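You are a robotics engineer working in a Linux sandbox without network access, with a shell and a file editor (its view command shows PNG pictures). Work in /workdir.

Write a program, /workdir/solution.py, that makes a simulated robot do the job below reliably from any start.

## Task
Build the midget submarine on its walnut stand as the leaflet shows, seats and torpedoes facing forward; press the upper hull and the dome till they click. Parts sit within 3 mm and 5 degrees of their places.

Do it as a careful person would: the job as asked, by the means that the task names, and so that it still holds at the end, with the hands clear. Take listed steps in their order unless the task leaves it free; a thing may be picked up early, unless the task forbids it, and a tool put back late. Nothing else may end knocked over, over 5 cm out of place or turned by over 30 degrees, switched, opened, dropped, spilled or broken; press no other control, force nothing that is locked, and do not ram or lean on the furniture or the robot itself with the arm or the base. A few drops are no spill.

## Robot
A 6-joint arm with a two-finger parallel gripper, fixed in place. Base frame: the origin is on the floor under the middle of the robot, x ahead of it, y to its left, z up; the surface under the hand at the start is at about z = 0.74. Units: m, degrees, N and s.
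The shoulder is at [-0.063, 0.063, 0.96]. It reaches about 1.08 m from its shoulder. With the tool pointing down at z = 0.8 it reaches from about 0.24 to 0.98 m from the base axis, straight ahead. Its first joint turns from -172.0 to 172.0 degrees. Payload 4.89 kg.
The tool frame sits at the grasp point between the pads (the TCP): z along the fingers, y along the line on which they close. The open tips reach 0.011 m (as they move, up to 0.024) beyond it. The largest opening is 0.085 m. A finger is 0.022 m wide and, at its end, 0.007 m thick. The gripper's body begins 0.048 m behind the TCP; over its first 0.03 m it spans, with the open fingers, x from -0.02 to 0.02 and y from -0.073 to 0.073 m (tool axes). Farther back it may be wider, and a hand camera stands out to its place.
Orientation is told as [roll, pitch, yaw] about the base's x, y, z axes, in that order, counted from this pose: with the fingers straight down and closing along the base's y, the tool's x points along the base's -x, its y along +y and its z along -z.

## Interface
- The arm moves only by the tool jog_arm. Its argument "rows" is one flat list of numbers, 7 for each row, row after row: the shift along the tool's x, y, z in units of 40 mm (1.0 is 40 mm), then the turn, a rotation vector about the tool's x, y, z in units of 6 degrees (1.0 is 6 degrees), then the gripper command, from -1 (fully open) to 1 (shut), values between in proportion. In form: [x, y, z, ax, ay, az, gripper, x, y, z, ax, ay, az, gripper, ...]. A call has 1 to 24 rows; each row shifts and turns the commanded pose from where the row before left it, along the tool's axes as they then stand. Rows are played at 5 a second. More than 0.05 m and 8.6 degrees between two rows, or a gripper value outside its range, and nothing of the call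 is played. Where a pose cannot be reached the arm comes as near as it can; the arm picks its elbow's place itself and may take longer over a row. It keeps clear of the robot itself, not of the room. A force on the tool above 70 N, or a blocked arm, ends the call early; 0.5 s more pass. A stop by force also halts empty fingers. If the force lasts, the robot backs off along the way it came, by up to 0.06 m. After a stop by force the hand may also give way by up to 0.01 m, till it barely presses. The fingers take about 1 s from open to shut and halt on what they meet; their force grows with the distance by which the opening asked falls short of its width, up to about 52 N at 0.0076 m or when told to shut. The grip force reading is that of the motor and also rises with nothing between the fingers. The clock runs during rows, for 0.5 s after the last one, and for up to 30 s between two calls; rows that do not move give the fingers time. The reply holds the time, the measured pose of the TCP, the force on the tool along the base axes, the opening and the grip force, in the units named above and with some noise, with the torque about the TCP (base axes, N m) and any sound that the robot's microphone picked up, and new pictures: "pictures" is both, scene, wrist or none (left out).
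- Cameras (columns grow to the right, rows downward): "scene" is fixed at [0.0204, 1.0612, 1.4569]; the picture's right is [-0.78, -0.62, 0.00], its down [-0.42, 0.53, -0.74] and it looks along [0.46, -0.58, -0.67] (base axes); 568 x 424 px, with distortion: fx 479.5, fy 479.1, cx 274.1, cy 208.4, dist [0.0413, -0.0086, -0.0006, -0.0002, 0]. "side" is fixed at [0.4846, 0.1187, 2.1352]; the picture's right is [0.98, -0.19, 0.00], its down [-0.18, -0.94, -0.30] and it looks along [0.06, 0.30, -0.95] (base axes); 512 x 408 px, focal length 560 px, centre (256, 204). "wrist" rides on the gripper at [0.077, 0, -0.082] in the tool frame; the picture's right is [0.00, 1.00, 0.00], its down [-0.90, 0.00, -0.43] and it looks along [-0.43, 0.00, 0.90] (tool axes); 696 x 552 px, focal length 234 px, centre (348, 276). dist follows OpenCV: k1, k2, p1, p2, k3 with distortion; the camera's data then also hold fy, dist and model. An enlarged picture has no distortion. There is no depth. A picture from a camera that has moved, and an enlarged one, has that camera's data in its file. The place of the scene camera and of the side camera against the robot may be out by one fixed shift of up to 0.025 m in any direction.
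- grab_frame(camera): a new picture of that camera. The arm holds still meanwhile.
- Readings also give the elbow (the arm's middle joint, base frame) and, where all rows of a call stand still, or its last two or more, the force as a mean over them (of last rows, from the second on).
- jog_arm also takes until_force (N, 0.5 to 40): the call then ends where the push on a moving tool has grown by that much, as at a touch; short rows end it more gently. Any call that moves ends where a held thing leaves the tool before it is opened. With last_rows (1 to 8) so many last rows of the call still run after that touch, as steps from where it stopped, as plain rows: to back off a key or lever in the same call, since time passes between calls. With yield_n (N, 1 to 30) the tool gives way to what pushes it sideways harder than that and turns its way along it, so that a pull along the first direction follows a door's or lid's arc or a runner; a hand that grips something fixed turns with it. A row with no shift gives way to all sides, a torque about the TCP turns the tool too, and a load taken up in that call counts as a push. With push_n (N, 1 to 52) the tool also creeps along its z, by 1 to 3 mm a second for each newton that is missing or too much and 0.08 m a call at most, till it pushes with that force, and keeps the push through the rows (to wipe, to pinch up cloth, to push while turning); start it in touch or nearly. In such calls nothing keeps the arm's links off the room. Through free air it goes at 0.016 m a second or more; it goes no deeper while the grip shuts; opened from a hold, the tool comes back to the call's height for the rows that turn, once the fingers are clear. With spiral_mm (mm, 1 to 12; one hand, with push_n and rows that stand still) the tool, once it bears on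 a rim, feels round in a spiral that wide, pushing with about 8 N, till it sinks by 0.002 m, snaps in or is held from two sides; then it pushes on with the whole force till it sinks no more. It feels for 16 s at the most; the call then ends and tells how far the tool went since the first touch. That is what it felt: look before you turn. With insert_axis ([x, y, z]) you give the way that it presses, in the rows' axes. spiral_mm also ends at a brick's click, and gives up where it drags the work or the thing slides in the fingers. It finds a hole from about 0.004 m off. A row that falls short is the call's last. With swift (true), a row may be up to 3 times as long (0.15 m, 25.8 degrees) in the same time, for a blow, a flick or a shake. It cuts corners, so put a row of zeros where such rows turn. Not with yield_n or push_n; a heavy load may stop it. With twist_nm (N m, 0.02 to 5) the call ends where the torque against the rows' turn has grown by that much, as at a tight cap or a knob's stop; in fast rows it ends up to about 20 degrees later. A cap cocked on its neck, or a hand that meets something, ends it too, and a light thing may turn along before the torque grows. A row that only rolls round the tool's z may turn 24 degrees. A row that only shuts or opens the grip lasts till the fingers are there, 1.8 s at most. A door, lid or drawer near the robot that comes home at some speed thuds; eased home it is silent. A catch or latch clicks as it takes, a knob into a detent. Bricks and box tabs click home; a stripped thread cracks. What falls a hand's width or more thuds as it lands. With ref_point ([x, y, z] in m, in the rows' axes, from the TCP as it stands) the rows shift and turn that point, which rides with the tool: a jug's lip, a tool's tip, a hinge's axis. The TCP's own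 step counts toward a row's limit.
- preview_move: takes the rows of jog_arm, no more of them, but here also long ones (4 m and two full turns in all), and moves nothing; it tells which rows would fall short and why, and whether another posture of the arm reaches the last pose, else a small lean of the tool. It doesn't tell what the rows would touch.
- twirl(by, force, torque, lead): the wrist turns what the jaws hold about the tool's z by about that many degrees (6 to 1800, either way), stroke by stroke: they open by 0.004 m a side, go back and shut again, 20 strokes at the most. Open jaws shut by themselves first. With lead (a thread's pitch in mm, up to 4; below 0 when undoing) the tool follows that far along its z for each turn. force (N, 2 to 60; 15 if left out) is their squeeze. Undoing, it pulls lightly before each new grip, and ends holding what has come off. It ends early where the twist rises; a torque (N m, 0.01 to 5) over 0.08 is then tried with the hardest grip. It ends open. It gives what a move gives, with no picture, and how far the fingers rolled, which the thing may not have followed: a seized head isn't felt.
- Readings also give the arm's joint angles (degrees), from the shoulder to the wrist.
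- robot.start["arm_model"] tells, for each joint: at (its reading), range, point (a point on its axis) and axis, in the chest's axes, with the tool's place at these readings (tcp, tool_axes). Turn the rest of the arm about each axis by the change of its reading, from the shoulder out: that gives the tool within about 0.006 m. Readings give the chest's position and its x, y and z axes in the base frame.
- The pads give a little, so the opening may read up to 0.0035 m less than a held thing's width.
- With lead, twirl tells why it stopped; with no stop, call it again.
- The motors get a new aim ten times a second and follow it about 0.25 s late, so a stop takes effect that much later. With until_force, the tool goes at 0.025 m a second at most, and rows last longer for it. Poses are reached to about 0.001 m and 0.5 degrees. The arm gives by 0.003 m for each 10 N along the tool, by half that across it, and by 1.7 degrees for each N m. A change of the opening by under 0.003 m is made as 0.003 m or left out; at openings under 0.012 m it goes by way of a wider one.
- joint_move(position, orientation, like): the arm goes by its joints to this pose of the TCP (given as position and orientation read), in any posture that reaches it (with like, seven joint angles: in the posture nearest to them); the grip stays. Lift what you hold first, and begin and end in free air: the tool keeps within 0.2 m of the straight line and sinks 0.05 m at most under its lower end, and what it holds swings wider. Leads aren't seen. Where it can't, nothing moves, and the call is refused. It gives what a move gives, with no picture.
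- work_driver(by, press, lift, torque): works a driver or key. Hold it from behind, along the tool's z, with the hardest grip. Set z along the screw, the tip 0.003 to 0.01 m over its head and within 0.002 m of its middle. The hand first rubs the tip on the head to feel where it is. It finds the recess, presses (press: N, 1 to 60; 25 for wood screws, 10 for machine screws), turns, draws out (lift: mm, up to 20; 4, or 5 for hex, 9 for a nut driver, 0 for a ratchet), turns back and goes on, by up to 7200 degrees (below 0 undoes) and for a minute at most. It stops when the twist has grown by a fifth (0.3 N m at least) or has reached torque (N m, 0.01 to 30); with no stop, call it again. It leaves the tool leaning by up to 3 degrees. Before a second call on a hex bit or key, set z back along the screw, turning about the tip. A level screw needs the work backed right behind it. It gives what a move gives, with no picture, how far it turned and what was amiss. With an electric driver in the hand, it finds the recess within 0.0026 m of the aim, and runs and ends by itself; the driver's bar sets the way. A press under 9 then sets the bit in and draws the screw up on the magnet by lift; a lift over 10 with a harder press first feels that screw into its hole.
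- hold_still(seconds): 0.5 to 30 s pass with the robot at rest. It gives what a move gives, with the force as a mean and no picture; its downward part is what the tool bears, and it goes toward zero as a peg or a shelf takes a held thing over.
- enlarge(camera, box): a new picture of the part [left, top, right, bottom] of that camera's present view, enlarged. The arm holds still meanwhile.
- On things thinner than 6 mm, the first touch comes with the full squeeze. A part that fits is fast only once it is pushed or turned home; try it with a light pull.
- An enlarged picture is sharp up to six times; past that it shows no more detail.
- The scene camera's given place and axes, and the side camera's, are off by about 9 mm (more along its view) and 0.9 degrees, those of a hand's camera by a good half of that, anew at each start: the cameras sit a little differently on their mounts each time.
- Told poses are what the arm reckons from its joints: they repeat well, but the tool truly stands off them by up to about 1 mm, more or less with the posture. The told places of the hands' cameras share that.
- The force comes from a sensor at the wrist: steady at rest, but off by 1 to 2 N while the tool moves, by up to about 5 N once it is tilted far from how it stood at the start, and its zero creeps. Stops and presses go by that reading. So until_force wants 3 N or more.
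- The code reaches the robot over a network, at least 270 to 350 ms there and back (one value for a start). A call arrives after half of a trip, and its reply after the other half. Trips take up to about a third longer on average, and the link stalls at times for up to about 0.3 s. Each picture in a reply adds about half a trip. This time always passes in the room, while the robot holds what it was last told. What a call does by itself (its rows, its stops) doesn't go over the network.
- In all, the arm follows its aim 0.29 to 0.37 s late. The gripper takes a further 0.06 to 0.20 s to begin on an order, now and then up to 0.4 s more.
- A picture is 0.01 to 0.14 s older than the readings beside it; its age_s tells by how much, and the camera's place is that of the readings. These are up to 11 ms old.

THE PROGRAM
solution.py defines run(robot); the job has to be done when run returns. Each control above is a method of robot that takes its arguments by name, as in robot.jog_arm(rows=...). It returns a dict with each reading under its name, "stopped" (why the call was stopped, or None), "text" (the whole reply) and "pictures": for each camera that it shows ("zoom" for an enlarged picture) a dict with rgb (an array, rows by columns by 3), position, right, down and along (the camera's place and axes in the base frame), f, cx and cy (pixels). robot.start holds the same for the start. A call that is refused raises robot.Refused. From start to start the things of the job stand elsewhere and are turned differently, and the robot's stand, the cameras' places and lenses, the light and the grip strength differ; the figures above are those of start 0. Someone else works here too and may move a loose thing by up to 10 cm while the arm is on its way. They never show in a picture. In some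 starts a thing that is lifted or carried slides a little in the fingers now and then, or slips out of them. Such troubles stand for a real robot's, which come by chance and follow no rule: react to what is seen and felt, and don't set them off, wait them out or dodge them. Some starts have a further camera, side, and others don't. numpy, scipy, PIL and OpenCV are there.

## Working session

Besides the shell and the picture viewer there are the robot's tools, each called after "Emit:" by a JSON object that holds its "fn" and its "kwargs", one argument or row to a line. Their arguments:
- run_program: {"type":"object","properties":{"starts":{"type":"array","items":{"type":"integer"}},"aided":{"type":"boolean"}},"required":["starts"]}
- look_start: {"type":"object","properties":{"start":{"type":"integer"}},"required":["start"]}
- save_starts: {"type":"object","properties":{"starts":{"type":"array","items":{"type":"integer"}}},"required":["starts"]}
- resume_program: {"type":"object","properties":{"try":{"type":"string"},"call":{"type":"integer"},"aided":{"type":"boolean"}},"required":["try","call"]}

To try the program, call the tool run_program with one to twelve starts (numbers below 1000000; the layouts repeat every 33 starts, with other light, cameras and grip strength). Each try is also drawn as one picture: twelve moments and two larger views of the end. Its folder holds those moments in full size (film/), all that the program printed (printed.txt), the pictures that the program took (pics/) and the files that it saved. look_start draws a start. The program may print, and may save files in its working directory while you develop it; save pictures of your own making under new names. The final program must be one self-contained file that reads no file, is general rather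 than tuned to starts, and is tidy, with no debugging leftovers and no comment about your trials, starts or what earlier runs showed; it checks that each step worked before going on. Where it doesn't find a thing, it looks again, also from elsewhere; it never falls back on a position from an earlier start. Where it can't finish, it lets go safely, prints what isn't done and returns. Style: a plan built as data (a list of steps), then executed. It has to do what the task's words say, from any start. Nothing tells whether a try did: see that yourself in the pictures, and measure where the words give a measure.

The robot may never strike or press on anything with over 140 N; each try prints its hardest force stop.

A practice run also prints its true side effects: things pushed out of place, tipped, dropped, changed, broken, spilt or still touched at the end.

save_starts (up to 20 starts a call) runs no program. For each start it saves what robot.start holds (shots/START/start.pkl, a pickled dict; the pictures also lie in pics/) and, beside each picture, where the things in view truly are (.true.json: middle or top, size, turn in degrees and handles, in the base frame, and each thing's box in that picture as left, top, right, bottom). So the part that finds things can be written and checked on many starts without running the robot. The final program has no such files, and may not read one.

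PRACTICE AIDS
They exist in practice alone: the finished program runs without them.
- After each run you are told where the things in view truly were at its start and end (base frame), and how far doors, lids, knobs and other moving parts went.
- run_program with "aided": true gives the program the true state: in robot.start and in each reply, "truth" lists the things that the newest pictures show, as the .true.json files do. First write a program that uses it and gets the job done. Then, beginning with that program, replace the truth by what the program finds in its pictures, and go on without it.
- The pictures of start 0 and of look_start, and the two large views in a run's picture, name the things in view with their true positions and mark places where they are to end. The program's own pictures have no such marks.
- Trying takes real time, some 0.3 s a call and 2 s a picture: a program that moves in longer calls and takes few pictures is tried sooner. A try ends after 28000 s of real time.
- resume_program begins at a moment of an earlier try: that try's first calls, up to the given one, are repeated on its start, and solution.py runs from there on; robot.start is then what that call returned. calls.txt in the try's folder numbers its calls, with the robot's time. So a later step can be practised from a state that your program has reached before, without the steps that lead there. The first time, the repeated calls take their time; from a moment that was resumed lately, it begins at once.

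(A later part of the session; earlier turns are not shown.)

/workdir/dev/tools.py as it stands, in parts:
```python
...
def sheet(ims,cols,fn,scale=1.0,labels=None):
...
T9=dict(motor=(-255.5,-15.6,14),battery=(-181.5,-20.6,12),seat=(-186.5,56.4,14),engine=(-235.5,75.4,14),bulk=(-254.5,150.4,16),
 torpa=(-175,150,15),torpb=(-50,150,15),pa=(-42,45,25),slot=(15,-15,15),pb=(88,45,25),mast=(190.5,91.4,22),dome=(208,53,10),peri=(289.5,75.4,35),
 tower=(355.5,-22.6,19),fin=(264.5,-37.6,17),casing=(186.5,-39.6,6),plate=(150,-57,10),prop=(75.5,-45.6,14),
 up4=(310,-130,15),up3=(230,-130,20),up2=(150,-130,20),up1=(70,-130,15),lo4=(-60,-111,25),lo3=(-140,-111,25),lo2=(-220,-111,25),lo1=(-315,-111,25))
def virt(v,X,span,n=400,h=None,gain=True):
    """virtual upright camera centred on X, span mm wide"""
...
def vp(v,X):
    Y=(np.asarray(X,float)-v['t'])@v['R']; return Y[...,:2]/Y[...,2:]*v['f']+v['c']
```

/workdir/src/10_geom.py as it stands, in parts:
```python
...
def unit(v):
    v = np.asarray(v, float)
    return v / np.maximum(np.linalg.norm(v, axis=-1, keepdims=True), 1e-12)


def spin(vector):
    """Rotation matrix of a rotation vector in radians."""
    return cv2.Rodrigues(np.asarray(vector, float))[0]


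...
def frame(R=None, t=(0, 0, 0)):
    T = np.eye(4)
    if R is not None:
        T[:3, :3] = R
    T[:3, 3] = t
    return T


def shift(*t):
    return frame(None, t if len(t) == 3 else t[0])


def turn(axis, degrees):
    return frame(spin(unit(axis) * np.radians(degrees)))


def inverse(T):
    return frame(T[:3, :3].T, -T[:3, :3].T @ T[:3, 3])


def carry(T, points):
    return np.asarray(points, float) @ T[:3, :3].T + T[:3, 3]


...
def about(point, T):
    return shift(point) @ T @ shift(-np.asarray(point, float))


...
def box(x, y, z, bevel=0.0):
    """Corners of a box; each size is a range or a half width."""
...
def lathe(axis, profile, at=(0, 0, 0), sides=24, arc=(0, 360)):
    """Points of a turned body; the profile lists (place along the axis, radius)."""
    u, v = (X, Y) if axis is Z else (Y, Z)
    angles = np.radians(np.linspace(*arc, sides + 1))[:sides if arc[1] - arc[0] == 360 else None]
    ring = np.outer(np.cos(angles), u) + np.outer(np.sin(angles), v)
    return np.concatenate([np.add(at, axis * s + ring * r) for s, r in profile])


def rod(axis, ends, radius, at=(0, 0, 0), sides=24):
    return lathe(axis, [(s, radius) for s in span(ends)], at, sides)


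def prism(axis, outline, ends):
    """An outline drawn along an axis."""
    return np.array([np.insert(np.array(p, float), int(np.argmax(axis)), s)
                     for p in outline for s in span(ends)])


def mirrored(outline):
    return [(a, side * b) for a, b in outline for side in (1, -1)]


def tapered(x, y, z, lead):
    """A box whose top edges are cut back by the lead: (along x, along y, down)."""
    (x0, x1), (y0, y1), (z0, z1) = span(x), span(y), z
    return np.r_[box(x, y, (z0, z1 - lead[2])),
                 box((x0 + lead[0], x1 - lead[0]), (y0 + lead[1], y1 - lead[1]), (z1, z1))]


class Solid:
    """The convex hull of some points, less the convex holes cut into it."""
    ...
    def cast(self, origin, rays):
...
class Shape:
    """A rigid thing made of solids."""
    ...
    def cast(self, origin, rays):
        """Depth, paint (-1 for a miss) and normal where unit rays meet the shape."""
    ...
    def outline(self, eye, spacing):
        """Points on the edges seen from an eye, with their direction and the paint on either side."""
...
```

View /tmp/a.png

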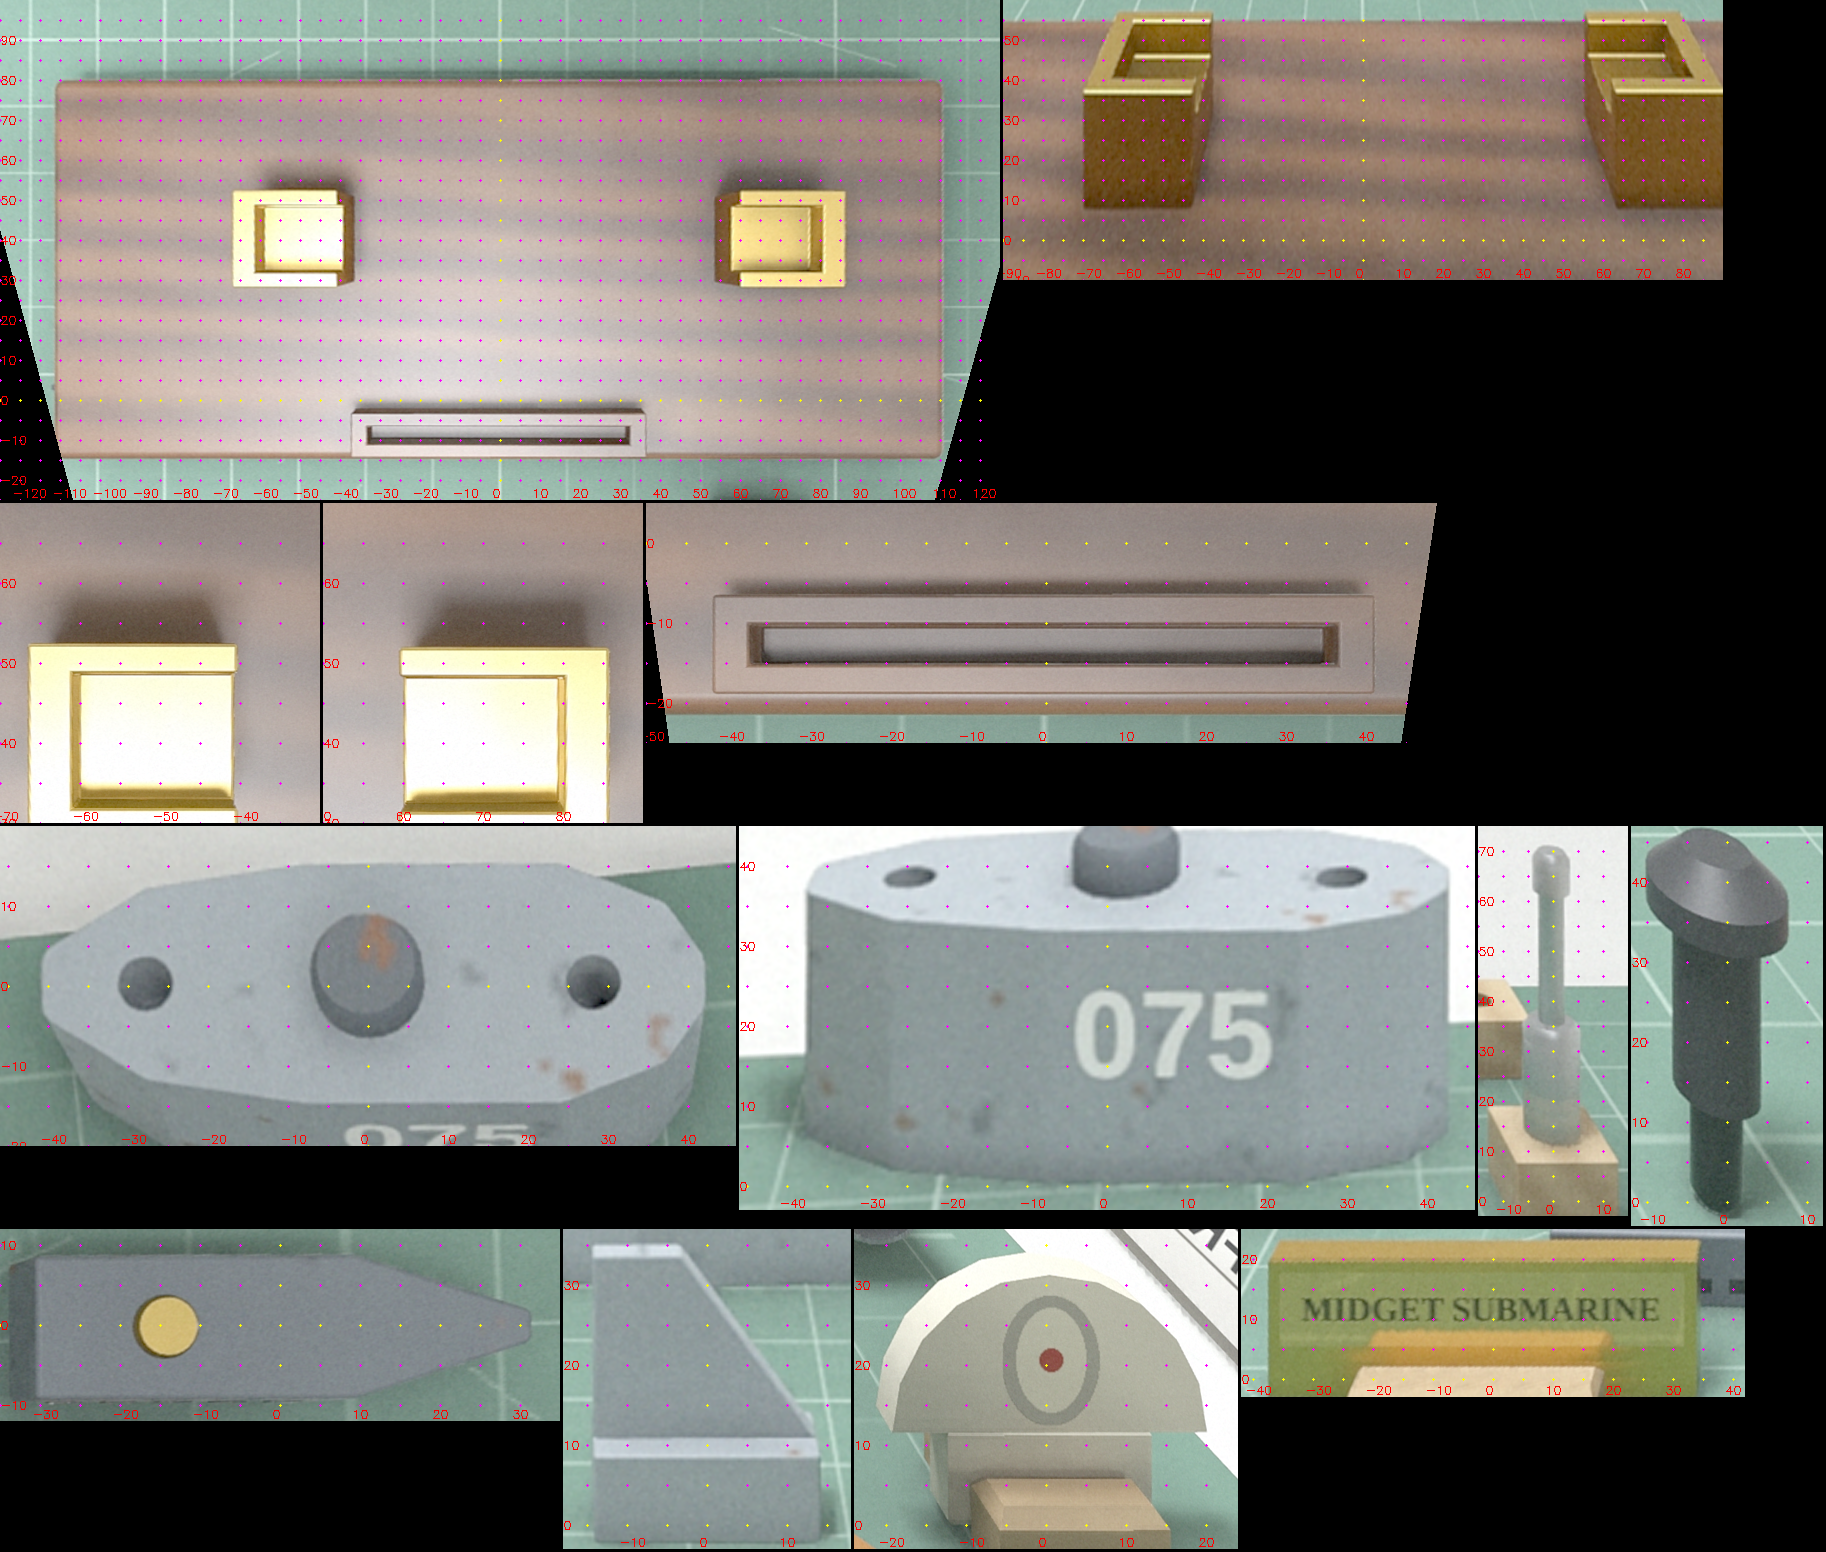

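```bash
cd /workdir; cat > src/00_head.py <<'E'
"""Builds the midget submarine kit on its walnut stand.

Every part is known as a small solid model. The wrist camera, calibrated against the grid of the
cutting mat, finds each part by fitting that model to its pictures. Lengths are in millimetres.
"""

import itertools
from collections import namedtuple
from functools import cached_property

import cv2
import numpy as np
from scipy.spatial import ConvexHull
from scipy.spatial.transform import Rotation
E
cat > dev/fitdims.py <<'E'
import sys; sys.path.insert(0,'/workdir/dev')
from tools import sheet,virt,vp,rot
import pickle,inspect
names='red blue green grey dark black orange cream brass silver sky walnut wood glass steel white slate pad mat table'.split()
PAINT_INDEX={n:i for i,n in enumerate(names)}
exec(open('/workdir/src/00_head.py').read()); exec(open('/workdir/src/10_geom.py').read())
np.set_printoptions(suppress=True,linewidth=170)
def flat(spec):
    return np.concatenate([np.asarray(b,float) for s in spec for b in [s[0]]+list(s[2] if len(s)>2 else [])])
def index(sh):
    A=[];B=[];o=0
    for s in sh.solids:
        for b in [s]+s.holes: A.append(b.edges[:,0]+o);B.append(b.edges[:,1]+o);o+=len(b.points)
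    return np.concatenate(A),np.concatenate(B)
def profile(v,P,N,T,rng,off):
    if 'feat' not in v: v['feat']=cv2.GaussianBlur(np.sqrt(v['rgb'].astype('f4')+4),(0,0),.8)
    px=np.median(np.linalg.norm(P-v['t'],axis=1))/v['f']; st=max(px*.5,rng/30); w=max(2,int(round(max(px*1.5,rng/8)/st)))
    n=int(rng/st)+w; s=np.arange(-n,n+1)*st
    S=P[:,None,None]+N[:,None,None]*s[None,:,None,None]+T[:,None,None]*np.array([-.4,0,.4])[None,None,:,None]
    Q=vp(dict(v,t=v['t']+off),S).astype('f4').reshape(len(P),-1,2)
    ok=((Q>1)&(Q<[694,550])).all((1,2))
    F=cv2.remap(v['feat'],Q[...,0],Q[...,1],cv2.INTER_LINEAR).reshape(len(P),len(s),3,3).mean(2)
    C=np.cumsum(np.pad(F,((0,0),(1,0),(0,0))),1); m=(C[:,w:]-C[:,:-w])/w
    G=m[:,w+1:]-m[:,:-w-1]; G=G-.6*G.mean(2,keepdims=True); G=np.linalg.norm(G,axis=2); s=s[w:-w]
    pk=np.zeros_like(G); pk[:,1:-1]=np.where((G[:,1:-1]>=G[:,:-2])&(G[:,1:-1]>G[:,2:]),G[:,1:-1],0)
    k=np.clip((pk/(pk+1)*np.exp(-.5*(s/rng*1.5)**2)).argmax(1),1,len(s)-2); i=np.arange(len(k))
    sub=np.clip((G[i,k-1]-G[i,k+1])/(2*(G[i,k-1]-2*G[i,k]+G[i,k+1])-1e-9),-1,1)
    g=pk[i,k]; return s[k]+sub*st,np.where(ok&(g>.15),g**2/(g**2+.25),0)
def fit(fn,V,T,free=(2,3,4),others=(),rngs=(2,1.5,1,.7,.5,.4),spacing=1.,sig=1.5,quiet=False,dimfrom=1):
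    P0={k:p.default for k,p in inspect.signature(fn).parameters.items()}; keys=list(P0); x0=np.array([P0[k] for k in keys],float); x=x0.copy()
    off=np.zeros((len(V),3)); build=lambda x:fn(**dict(zip(keys,x)))
    for it,rng in enumerate(rngs):
        sh=Shape([Solid(*s) for s in build(x)]); A,B=index(sh); f0=flat(build(x))
        dP=np.array([(flat(build(x+.01*e))-f0)/.01 for e in np.eye(len(x))]).reshape(len(x),*f0.shape)
        J=[];r=[];w=[];E=[]
        for j,v in enumerate(V):
            eye=v['t']+off[j]; o=sh.outline(carry(inverse(T),eye),spacing); P=carry(T,o.points); N=o.across@T[:3,:3].T
            s,ww=profile(v,P,N,o.along@T[:3,:3].T,rng,off[j])
            for osh,oT in others:
                e=carry(inverse(oT),eye); d=carry(inverse(oT),P)-e; ww=ww*(osh.cast(e,unit(d))[0]>np.linalg.norm(d,axis=1)-.5)
            D=dP[:,A[o.line]]*(1-o.share)[:,None]+dP[:,B[o.line]]*o.share[:,None]
            Jo=np.zeros((len(P),3*len(V))); Jo[:,3*j:3*j+3]=-N
            J.append(np.c_[np.cross(P-T[:3,3],N),N,(D*o.across).sum(2).T,Jo]); r.append(s); w.append(ww); E.append(P)
        J=np.vstack(J);r=np.hstack(r);w=np.hstack(w); d=np.zeros(J.shape[1])
        pr=np.r_[[1e-6 if i in free else 1e9 for i in range(6)],np.full(len(x),(.2/sig)**2 if it>=dimfrom else 1e9),np.full(3*len(V),6.)]
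        b0=np.r_[np.zeros(6),x0-x,-off.ravel()]
        for _ in range(8):
            ww=w/(1+((r-J@d)/(rng*.3))**2)**2; H=(J*ww[:,None]).T@J+np.diag(pr); d=np.linalg.solve(H,(J*ww[:,None]).T@r+pr*b0)
        T=shift(d[3:6])@about(T[:3,3],frame(spin(d[:3])))@T; x=x+d[6:6+len(x)]; off+=d[6+len(x):].reshape(-1,3)
    sd=np.sqrt(np.diag(np.linalg.inv(H)))[6:6+len(x)]*.2
    if not quiet: print(fn.__name__,'t',T[:3,3].round(2),'rpy',Rotation.from_matrix(T[:3,:3]).as_euler('xyz',degrees=True).round(2),'med',np.median(np.abs(r-J@d)[w>.3]).round(3),'\n   ',', '.join('%s=%.2f%s'%(k,a,'?' if s>.15 else '') for k,a,s in zip(keys,x,sd)))
    return Shape([Solid(*s) for s in build(x)]),T,[dict(v,t=v['t']+o) for v,o in zip(V,off)]
def overlay(sh,T,v,X,span_,n=320,h=None):
    u=virt(v,X,span_,n,h); o=sh.outline(carry(inverse(T),v['t']),span_/n*5); im=u['rgb']
    for q in vp(u,carry(T,o.points)):
        if 0<=q[0]<im.shape[1]-.5 and 0<=q[1]<im.shape[0]-.5: im[int(round(q[1])),int(round(q[0]))]=(255,0,255)
    return im
E
cat > dev/m1.py <<'E'
from fitdims import *
V=pickle.load(open('/workdir/dev/views9.pkl','rb'))
def battery(a=13.5,b=12.4,h=23,H=25,px=6.4,py=7.5,r=1.5):
    return [(box(a,b,(0,h)),'red')]+[(rod(Z,(h,H),r,(i*px,j*py,0),10),'steel') for i in(-1.5,-.5,.5,1.5) for j in(-1,0,1)]
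def motor(a=11.5,b=12.4,h=12,r=10,cz=18.5,l=11,b0=5,b1=7.2,br=10.3):
    return [(box(a,b,(0,h)),'blue'),(rod(X,l,r,(0,0,cz)),'blue'),(rod(X,(b0,b1),br,(0,0,cz)),'steel'),(rod(X,(-b1,-b0),br,(0,0,cz)),'steel')]
def engine(a=17.5,b=12.4,h=21,ha=16,hb=6,hh=26,H=28,px=5.2,r=1.8,pw=.7,py=11,pz=25,pz2=23.5):
    return [(box(a,b,(0,h)),'green'),(box(ha,hb,(h-2,hh),1.),'green')]+[(rod(Z,(hh,H),r,(i*px,0,0),10),'steel') for i in np.arange(-2.5,3)]+[
      (prism(X,mirrored([(0,0)])[:0]+[(s*hb,pz),(s*py,pz2),(s*py,h),(s*(py-1.2),h),(s*hb,pz-1.2)],(i*px-pw,i*px+pw)),'brass') for i in np.arange(-2.5,3) for s in(1,-1)]
def seat(a=10.5,b=12.4,h=15,c0=-7,c1=9.5,cb=10.5,ch=19.5,b0=-10.3,b1=-6,H=29,bb=10.5):
    return [(box(a,b,(0,h)),'black'),(box((c0,c1),cb,(h-.3,ch),1.4),'orange'),(box((b0,b1),bb,(h-.3,H),1.4),'orange')]
def bulk(t=2,t2=2,r=19.5,cz=11.7,b=12.4,l=1):
    return [(rod(X,t,r,(0,0,cz),12)[:0].tolist()+lathe(X,[(-t,r),(t,r)],(0,0,cz),10,(0,180)).tolist(),'cream'),(np.r_[box(t2,b,(1.5,cz)),box(t2-l,b-l,(0,0))],'cream')]
def mast(r0=2.7,h0=12,r1=5,h1=35.5,r2=8,h2=40,r3=4,H=44):
    return [(lathe(Z,[(0,r0-.5),(1,r0),(h0,r0)]),'black'),(rod(Z,(h0,h1),r1),'black'),(lathe(Z,[(h1,r2),(h2,r2),(H,r3)]),'black')]
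def dome(r=11.3,h=9,r1=10.8,a=14,ra=9.6,b=18,rb=6.8,H=21,rc=2):
    return [(rod(Z,(0,h),r,sides=32),'black'),(lathe(Z,[(h,r1),(a,ra),(b,rb),(H,rc)],sides=32),'sky')]
def fin(a=14,b=6.4,h=10,t=2.2,H=34,tx=-3,f0=-14,f1=14):
    return [(box(a,b,(0,h)),'grey'),(prism(Y,[(f0,h),(f1,h),(tx,H),(f0,H)],t),'grey')]
def prop(r=14.7,ri=12.7,a=6,h0=-6,h1=6,hr=4,hi=2.5):
    return [(rod(X,a,r,sides=32),'brass',[rod(X,a+.02,ri,sides=32)]),(rod(X,(h0,h1),hr,sides=16),'brass',[rod(X,(h0-.02,h1+.02),hi,sides=16)])]
def peri(h0=12,r1=5.3,h1=34,r2=2.5,h2=61,r3=3.6,H=70,r4=4.2):
    return [(rod(Z,(0,h0),2.7),'silver'),(lathe(Z,[(h0,r1),(h1,r1),(h1+1.5,r4)]),'silver'),(rod(Z,(h1,h2),r2),'silver'),(lathe(Z,[(h2,r3),(H-1.5,r3),(H,r3-1)]),'silver')]
def tower(h=32,x0=-41,y0=3,x1=-28,y1=12,x2=-9,y2=15,x3=25,x4=37,y4=10,x5=42,y5=3,hx=28,hr=3.3,br=7,bh=36.5,H=38,br2=5.8):
    return [(prism(Z,mirrored([(x0,y0),(x1,y1),(x2,y2),(x3,y2),(x4,y4),(x5,y5)]),(0,h)),'grey',[rod(Z,(h-13,h+.02),hr,(s*hx,0,0),16) for s in(1,-1)]),(lathe(Z,[(h,br),(bh,br),(H,br2)]),'slate')]
def casing(a=31,b=9,h=12,x1=10,y2=2,cx=-14,r=3.8,H=13):
    return [(prism(Z,mirrored([(-a,b),(x1,b),(a,y2)]),(0,h)),'slate'),(rod(Z,(h,H),r,(cx,0,0),16),'brass')]
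def plate(a=36,t=2,h=20):
    return [(box(a,t,(0,h)),'brass')]
from tools import T9
if __name__=='__main__':
  ims=[]
  for fn,yaw,sp in [(battery,189,50),(motor,-89,50),(engine,191,55),(seat,157,50),(bulk,0,55),(mast,0,55),(dome,0,35),(fin,89,50),(prop,86,45),(peri,0,80),(tower,-96,95),(casing,-2,75),(plate,0,90)]:
    n=fn.__name__; c=np.array(T9[n],float)
    if n=='plate': c[1]=-60
    vs=[v for v in V if v['tag'] in (n,n+'top') or (v['tag']=='top' and np.linalg.norm(v['t'][:2]-c[:2])<85)]
    T=shift(c[0],c[1],14.5 if n=='prop' else 0)@turn(Z,yaw)
    sh,T,vs=fit(fn,vs,T,free=(3,4) if n in('mast','dome','peri') else (2,3,4,5) if n=='prop' else (1,2,3,4) if n=='bulk' else (2,3,4),rngs=(3,2,2,1.5,1,.7,.5,.4,.4),dimfrom=2,spacing=.6)
    ims+=[overlay(sh,T,v,c,sp,300) for v in (vs[0],vs[2])]
  sheet(ims,6,'/tmp/a.png')
E
cd dev; time python3 m1.py
```

```text
battery t [-181.28  -20.78    0.  ] rpy [  -0.      0.   -171.09] med 0.041 
    a=13.60, b=12.62, h=24.36, H=26.79, px=6.00, py=7.02, r=1.42
motor t [-255.31  -15.77    0.  ] rpy [  0.     0.   -88.62] med 0.03 
    a=11.64, b=12.57, h=13.36, r=9.46, cz=18.49, l=10.55, b0=4.91, b1=7.09, br=10.92
engine t [-235.33   75.25    0.  ] rpy [   0.    -0.  -168.5] med 0.07 
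    a=17.62, b=12.60, h=22.31, ha=16.31, hb=6.24, hh=27.72, H=29.82, px=5.01, r=1.47, pw=0.65, py=10.55, pz=26.91, pz2=23.57
seat t [-186.49   56.34    0.  ] rpy [ -0.    -0.   157.24] med 0.063 
    a=10.47, b=12.46, h=15.57, c0=-7.07, c1=9.82, cb=10.58, ch=20.06, b0=-10.85, b1=-5.84, H=28.76, bb=10.45
bulk t [-255.34  150.22    0.  ] rpy [-0.    0.04  0.01] med 0.015 
    t=2.17, t2=2.17, r=19.54, cz=12.35, b=12.64, l=0.26
mast t [190.7   90.24   0.  ] rpy [-0. -0.  0.] med 0.032 
    r0=2.84, h0=13.88, r1=4.92, h1=36.02, r2=7.99, h2=39.96, r3=4.01, H=44.05
dome t [206.77  52.19  -0.  ] rpy [-0.  0.  0.] med 0.03 
    r=10.88, h=8.96, r1=10.87, a=14.11, ra=9.55, b=17.90?, rb=6.21?, H=20.84?, rc=1.89?
fin t [263.68 -37.81   0.  ] rpy [-0.   -0.   88.82] med 0.049 
    a=13.97, b=6.45, h=10.69, t=1.86, H=33.70, tx=-2.92, f0=-13.95, f1=14.00
prop t [ 75.62 -45.78  14.31] rpy [ 0.   -0.   85.74] med 0.072 
    r=14.90, ri=12.92, a=6.01, h0=-6.00, h1=6.00, hr=4.72, hi=2.81
peri t [289.69  75.25   0.  ] rpy [ 0. -0.  0.] med 0.04 
    h0=13.42, r1=5.48, h1=34.50, r2=2.48, h2=62.04, r3=3.61, H=70.01, r4=4.55
tower t [355.87 -22.79  -0.  ] rpy [  0.     0.   -95.85] med 0.038 
    h=31.85, x0=-40.43, y0=4.29, x1=-27.99, y1=12.00, x2=-8.03?, y2=14.98, x3=23.95, x4=37.08, y4=9.90, x5=41.99, y5=2.95, hx=28.01, hr=3.39, br=6.95, bh=36.62, H=37.95, br2=6.03
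casing t [186.74 -39.81   0.  ] rpy [ 0.   -0.   -1.73] med 0.042 
    a=30.83, b=8.93, h=12.59, x1=9.03, y2=1.91, cx=-14.47, r=3.61, H=12.88
plate t [148.4  -59.87   0.  ] rpy [ 0.   -0.    0.03] med 0.041 
    a=35.64, t=2.42, h=19.91
real	0m7.632s
user	0m13.022s
sys	0m0.439s
```

View /tmp/a.png

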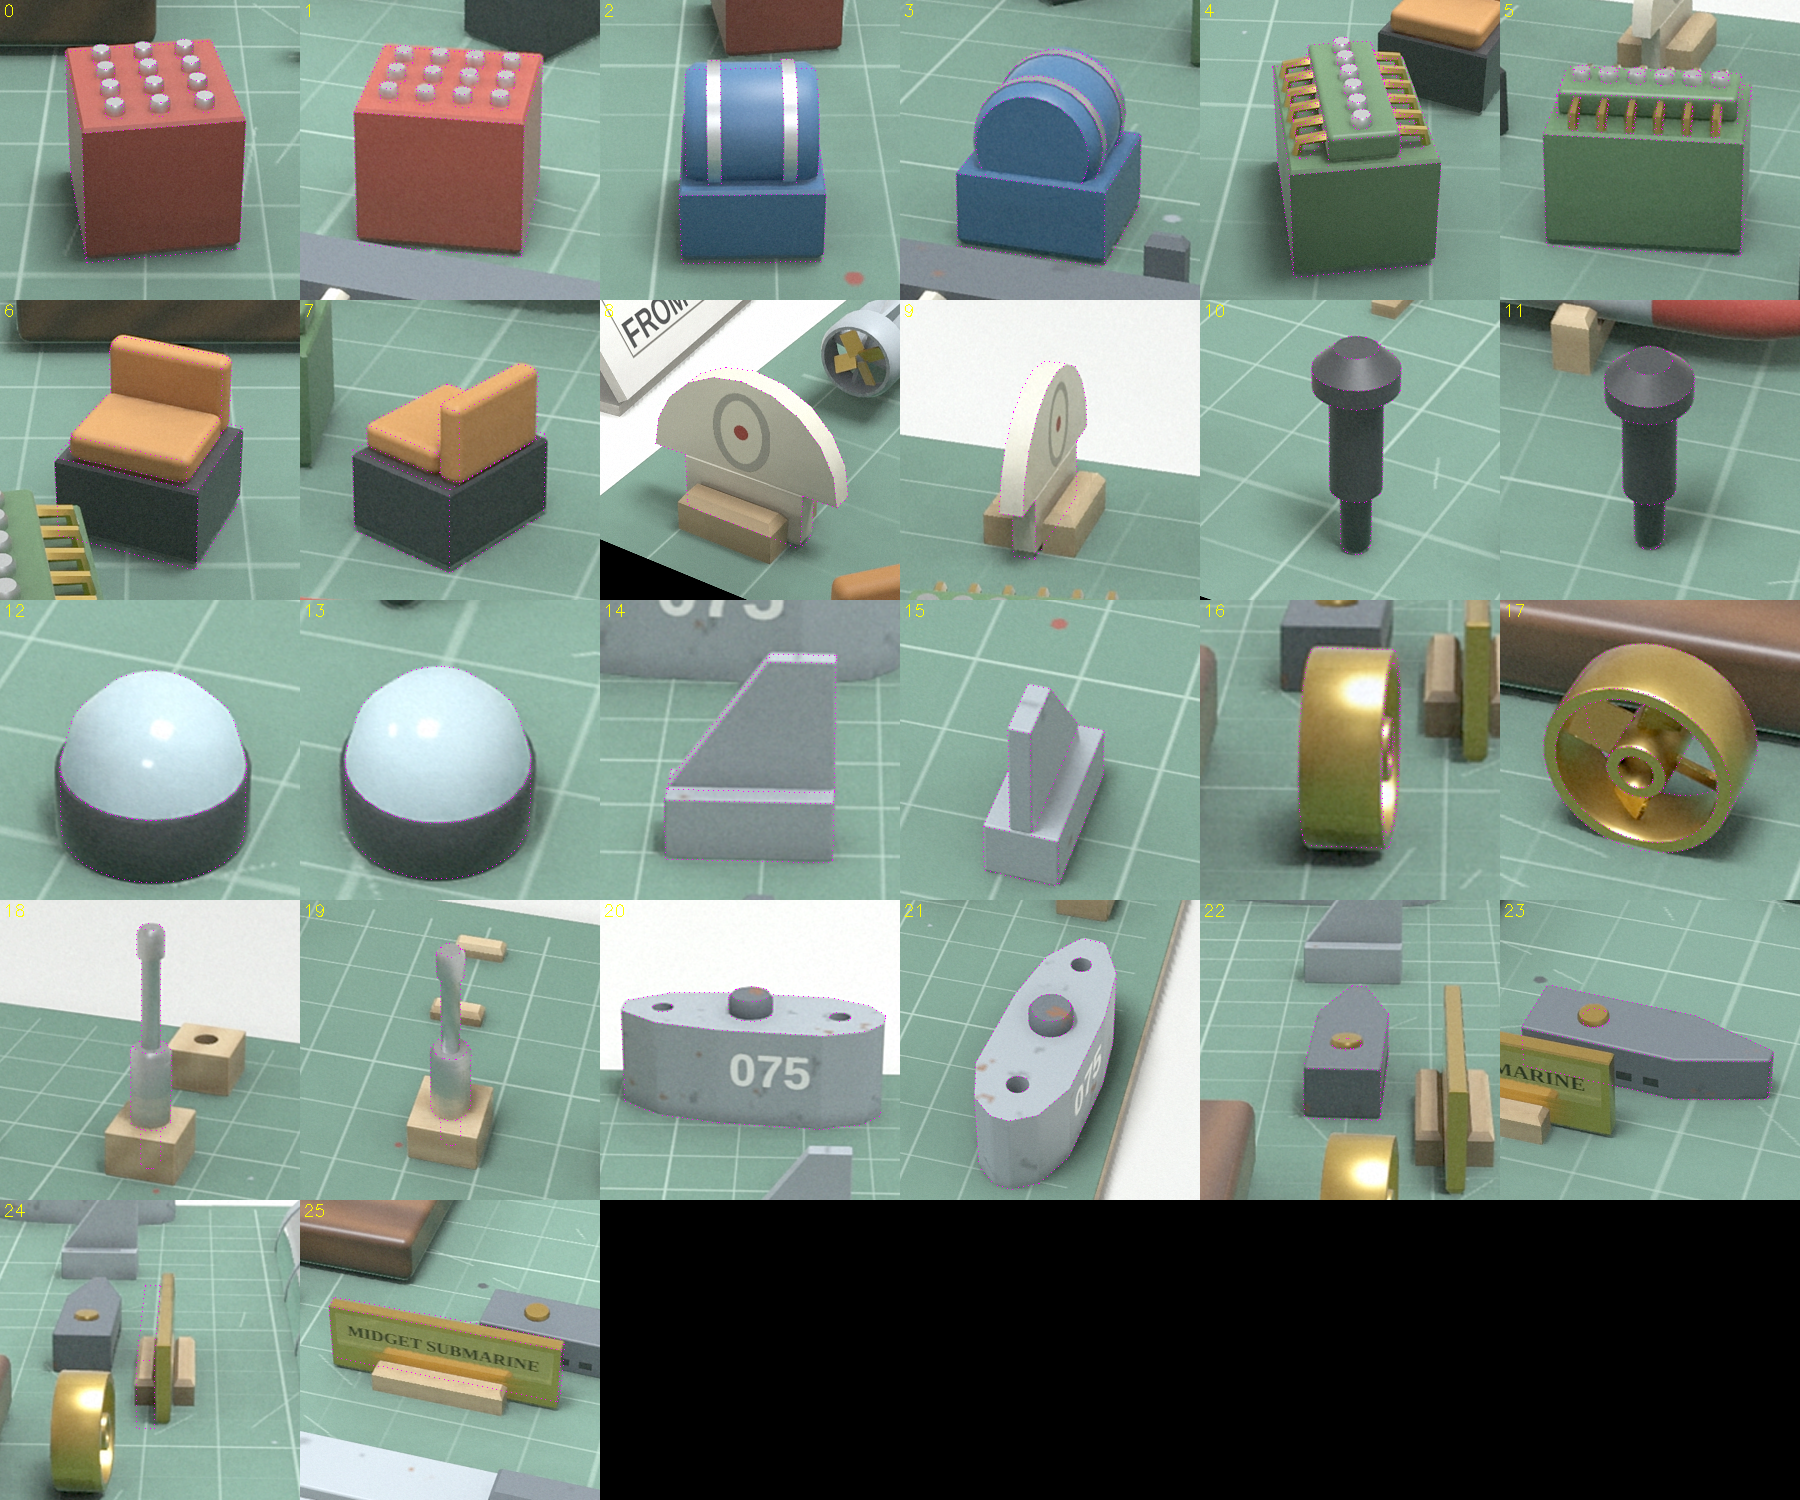

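```bash
cd /workdir/dev; cat > m2.py <<'E'
from fitdims import *
from tools import T9
V=pickle.load(open('/workdir/dev/views9.pkl','rb'))
def motor(a=11.6,b=12.6,h=13.4,r=10.5,cz=18.5,l=10.6,b0=4.9,b1=7.1,br=10.9,l2=9,r2=9.3):
    return [(box(a,b,(0,h)),'blue'),(lathe(X,[(-l,r2),(-l2,r),(l2,r),(l,r2)],(0,0,cz)),'blue'),(rod(X,(b0,b1),br,(0,0,cz)),'steel'),(rod(X,(-b1,-b0),br,(0,0,cz)),'steel')]
def plate(a=35.8,t=1.6,h=20):
    return [(box(a,t,(0,h)),'brass')]
def lower(R=24,t1=-106,r1=19.4,t0=-87,n0=110,n1=130,q1=22,n2=148,q2=17,n3=160,q3=9,q4=2.5,rt=5,p0=-82.6,p1=108,w=13,dp=12,k0=-60,k1=81,kw=7.5,kh=34,pa=-99.5,pb=125,pr=3,ph=7,
  d0=-57,d1=-18.4,d2=-10.9,d3=15,d4=40,d5=47.7,d6=78.6,dt=1.5,dl=.8,a0=-40,a1=58.5,aw=3,az0=-30,az1=-26,y0=35.5,y1=38.5,y2=56.5,y3=59.5,pz=-14,sl=-181,sr=2,sz=-2,N=165,TL=-165,sy=17):
    prof=[(TL,rt),(t1,r1),(t0,R),(n0,R),(n1,q1),(n2,q2),(n3,q3),(N,q4)]
    S=[(lathe(X,prof,sides=12,arc=(180,360)),'slate',[box((p0,p1),w,(-dp,.02))]),(box((k0,k1),kw,(-kh,-20)),'slate'),(rod(X,(sl,TL+1),sr,(0,0,sz),12),'silver')]
    S+=[(lathe(Z,[(0,pr),(ph-1.5,pr),(ph,pr-1)],(p,0,0),12),'slate') for p in(pa,pb)]
    S+=[(tapered((d-dt,d+dt),w,(-dp,0),(dl,0,1.2)),'cream') for d in(d0,d1,d2,d3,d4,d5,d6)]
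    for a in(a0,a1):
        S+=[(box((a-aw,a+aw),y3,(az0,az1)),'slate'),(box((a-aw,a+aw),sy,(az1,-14)),'slate')]
        S+=[(tapered((a-aw,a+aw),y,(az1,pz),(.8,.8,1.5)),'slate') for y in((y0,y1),(y2,y3),(-y1,-y0),(-y3,-y2))]
    return S
def upper(R=24,t1=-106,r1=19.4,t0=-86,n0=110,n1=130,q1=22,n2=148,q2=17,n3=160,q3=9,q4=2.5,rt=5,N=165,TL=-165,g0=-81,g1=106,ra=-13,rb=43,rw=1.5,RR=24.4,d0=-70,d1=121,dw=9,dh=27,f0=-151,f1=-120,fw=5.5,fh=18,
  k0=-8,k1=31.5,kw=5.3,kh=34,c0=74,c1=104,cw=4,ch=33.5,e0=-143,e1=-126,ew=3,eh=25,sw=11.5):
    h=lambda p:lathe(X,p,sides=12,arc=(0,180))
    S=[(h([(TL,rt),(t1,r1),(t0,R),(g0,R)]),'grey'),(h([(g1,R),(n0,R),(n1,q1),(n2,q2),(n3,q3),(N,q4)]),'grey'),(h([(g0,R-.3),(g1,R-.3)]),'glass')]
    S+=[(h([(r-rw,RR),(r+rw,RR)]),'grey') for r in(ra,rb)]
    S+=[(box((d0,d1),dw,(20,dh)),'grey'),(box((f0,f1),fw,(3,fh)),'grey'),(prism(X,mirrored([(0,0)])[:0]+[(-sw,21.3),(sw,21.3),(-6,23.4),(6,23.4),(0,24.1)],(g0,g1)),'grey')]
    S+=[(tapered(x,w,z,(1,1,1.3)),'slate') for x,w,z in(((k0,k1),kw,(dh,kh)),((c0,c1),cw,(dh,ch)),((e0,e1),ew,(fh,eh)))]
    return S
def stand(x0=-130,x1=130,y0=-23,y1=87,h=12,a0=-67,a1=-41,b0=60,b1=86,pw=12,ph=44,pf=36,iw=8.2,ai=-61.3,bi=80.3,cy=40.3,sx=41,sy=-12.7,sw=6,sh=20,hx=36.8,hw=2.6,sc=0):
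    return [(box((x0,x1),(y0,y1),(0,h),2),'walnut'),(box((a0,a1),(cy-pw,cy+pw),(h,ph)),'brass',[box((ai,a1+.02),(cy-iw,cy+iw),(pf,ph+.02))]),(box((b0,b1),(cy-pw,cy+pw),(h,ph)),'brass',[box((b0-.02,bi),(cy-iw,cy+iw),(pf,ph+.02))]),
      (box((sc-sx,sc+sx),(sy-sw,sy+sw),(h,sh)),'walnut',[box((sc-hx,sc+hx),(sy-hw,sy+hw),(h,sh+.02))])]
def torp(R=8.5,x0=-101,x1=-94,rr=8.7,t0=-50,t1=-65,r1=7,r2=2.5,n0=66,n1=80,q1=8.1,n2=90,q2=6.3,n3=97,q3=3.8,N=101,q4=1):
    return [(lathe(X,[(x1,r2),(t1,r1),(t0,R),(n0,R)]),'grey'),(lathe(X,[(n0,R),(n1,q1),(n2,q2),(n3,q3),(N,q4)]),'red'),(rod(X,(x0,x1),rr),'grey')]
def rests(bx=-255.3,by=150.2,b0=2.9,b1=9,bw=11,bh=7,px=148.5,py=-65,pl=20,p0=2.4,p1=8.5,ph=7,ex=289.7,ey=75.3,ea=9.5,eh=13,er=3.5,e2=344.7,tx0=-152,tx1=-63,ty=150.2,tw=4,t0=9.3,t1=15,th=13,tb=6.5,cx=279,cy0=119,cy1=151,cl=7.5,cw=3,ch=4):
    S=[(tapered((bx+s*(b0+b1)/2-(b1-b0)/2,bx+s*(b0+b1)/2+(b1-b0)/2),(by-bw,by+bw),(0,bh),(1.2,1.2,1.5)),'wood') for s in(1,-1)]
    S+=[(tapered((px-pl,px+pl),(py+s*(p0+p1)/2-(p1-p0)/2,py+s*(p0+p1)/2+(p1-p0)/2),(0,ph),(1.2,1.2,1.5)),'wood') for s in(1,-1)]
    S+=[(box((e-ea,e+ea),(ey-ea,ey+ea),(0,eh)),'wood',[rod(Z,(0,eh+.02),er,(e,ey,0),16)]) for e in(ex,e2)]
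    for t in(tx0,tx1):
        S+=[(tapered((t-tw,t+tw),(ty+s*(t0+t1)/2-(t1-t0)/2,ty+s*(t0+t1)/2+(t1-t0)/2),(0,th),(1.2,1.2,1.5)),'wood') for s in(1,-1)]+[(box((t-tw,t+tw),(ty-t0,ty+t0),(0,tb)),'wood')]
    S+=[(tapered((cx-cl,cx+cl),(c-cw,c+cw),(0,ch),(1.2,1.2,1.5)),'wood') for c in(cy0,cy1)]
    return S
ims=[]
def go(fn,tags,T,show,free=(2,3,4),rngs=(3,2,2,1.5,1,.7,.5,.4,.4),**k):
    vs=[v for v in V if v['tag'].startswith(tags)]
    sh,T,vs=fit(fn,vs,T,free=free,rngs=rngs,spacing=1.2,**k)
    for i,c,sp in show: ims.append(overlay(sh,T,V[i],c,sp,450,300))
    return sh,T
go(motor,('motor',),shift(-255.3,-15.8,0)@turn(Z,-88.6),[],rngs=(1,.7,.5,.4))
pl=go(plate,('plate',),shift(148.5,-65,0),[(15,(148,-65,10),70)],rngs=(1.5,1,.7,.5,.4))
go(lower,('lo',),shift(-185.6,-111.8,34),[(76,(-220,-111,25),130),(133,(-130,-111,20),130),(129,(-140,-111,20),110),(128,(-60,-111,20),110),(131,(-320,-111,20),110)],free=(0,2,4))
go(upper,('up',),shift(189.5,-129.7,0),[(70,(70,-130,15),120),(68,(230,-130,15),120),(67,(310,-130,15),120)],free=(2,4))
go(stand,('stand','pa','pb','slot'),shift(0,0,0),[(117,(0,40,20),290),(57,(0,-15,20),110),(41,(-54,40,35),60)],free=())
tp=go(torp,('torp',),shift(-112.5,150.2,15),[(118,(-160,150,15),120),(119,(-60,150,15),120)],free=(2,4,5))
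go(rests,('plate','bulk','torp','peri','chock','top','casing'),shift(0,0,0),[(122,(318,77,10),100),(153,(279,135,0),100)],free=(),others=[pl,tp])
sheet(ims,4,'/tmp/a.png')
E
time python3 m2.py
```

```text
motor t [-255.29  -15.79    0.  ] rpy [ -0.    0.  -88.6] med 0.026 
    a=11.62, b=12.60, h=13.37, r=10.56, cz=18.55, l=10.54, b0=4.92, b1=7.08, br=10.90, l2=9.09?, r2=9.44
plate t [149.18 -64.85  -0.  ] rpy [-0.   -0.   -0.04] med 0.048 
    a=35.03, t=1.85, h=20.53
lower t [-185.6 -111.8   34. ] rpy [ 0.06 -0.    0.  ] med 0.051 
    R=24.06, t1=-110.01?, r1=19.54, t0=-85.54?, n0=111.10?, n1=130.19?, q1=22.07, n2=148.21?, q2=17.07, n3=160.31, q3=9.98, q4=2.95, rt=5.24, p0=-82.62, p1=108.18, w=12.94, dp=11.93, k0=-59.68, k1=80.28, kw=7.62, kh=33.42, pa=-99.67, pb=125.27, pr=3.01, ph=6.96, d0=-57.17, d1=-18.16, d2=-10.16, d3=14.85, d4=39.82, d5=47.81, d6=78.78, dt=1.57, dl=0.75, a0=-39.56, a1=60.31, aw=2.98, az0=-27.97, az1=-24.40, y0=34.64, y1=37.58, y2=56.46, y3=59.32, pz=-13.75, sl=-179.08?, sr=2.01, sz=-2.16, N=165.22, TL=-164.66, sy=19.43
upper t [ 189.5  -129.82    0.  ] rpy [ 0. -0. -0.] med 0.053 
    R=24.66, t1=-108.63?, r1=19.92?, t0=-83.23?, n0=108.15, n1=130.57?, q1=21.98, n2=148.00?, q2=17.16, n3=160.22?, q3=10.06, q4=3.14?, rt=5.20, N=165.14, TL=-164.84, g0=-82.76, g1=108.35, ra=-14.18, rb=43.74, rw=1.59, RR=24.59, d0=-69.82, d1=122.00, dw=9.02, dh=26.83, f0=-151.70, f1=-118.32, fw=5.59, fh=18.04, k0=-7.72, k1=32.09, kw=5.00, kh=33.76, c0=75.26, c1=105.16, cw=3.99, ch=33.75, e0=-143.77, e1=-125.97, ew=2.92, eh=25.06, sw=12.10?
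stand t [0. 0. 0.] rpy [0. 0. 0.] med 0.055 
    x0=-125.35, x1=124.68, y0=-21.94, y1=85.29, h=17.20, a0=-66.18, a1=-40.52, b0=59.80, b1=85.63, pw=11.84, ph=45.63, pf=37.01, iw=8.46, ai=-60.60, bi=80.09, cy=40.24, sx=41.00, sy=-13.16, sw=6.65, sh=20.24, hx=36.14, hw=2.14, sc=0.39
torp t [-112.5   150.3    14.58] rpy [ 0.   -0.    0.01] med 0.033 
    R=9.08, x0=-99.56, x1=-92.45, rr=9.05, t0=-52.63?, t1=-66.81?, r1=7.15, r2=1.54, n0=65.77, n1=80.59?, q1=8.94, n2=89.18?, q2=8.03, n3=96.29?, q3=6.03?, N=101.29, q4=2.80
rests t [ 0. -0.  0.] rpy [ 0. -0. -0.] med 0.044 
    bx=-255.29, by=150.30, b0=2.48, b1=8.75, bw=10.03, bh=7.68, px=149.72, py=-64.77, pl=20.07, p0=2.53, p1=8.68, ph=7.68, ex=289.66, ey=75.30, ea=9.99, eh=13.17, er=3.71, e2=344.73, tx0=-152.22, tx1=-62.30, ty=150.25, tw=4.07, t0=9.50, t1=15.64, th=13.94, tb=5.96, cx=279.83, cy0=120.74, cy1=151.78, cl=8.28, cw=1.96, ch=3.26
real	0m39.262s
user	1m4.637s
sys	0m2.894s
```

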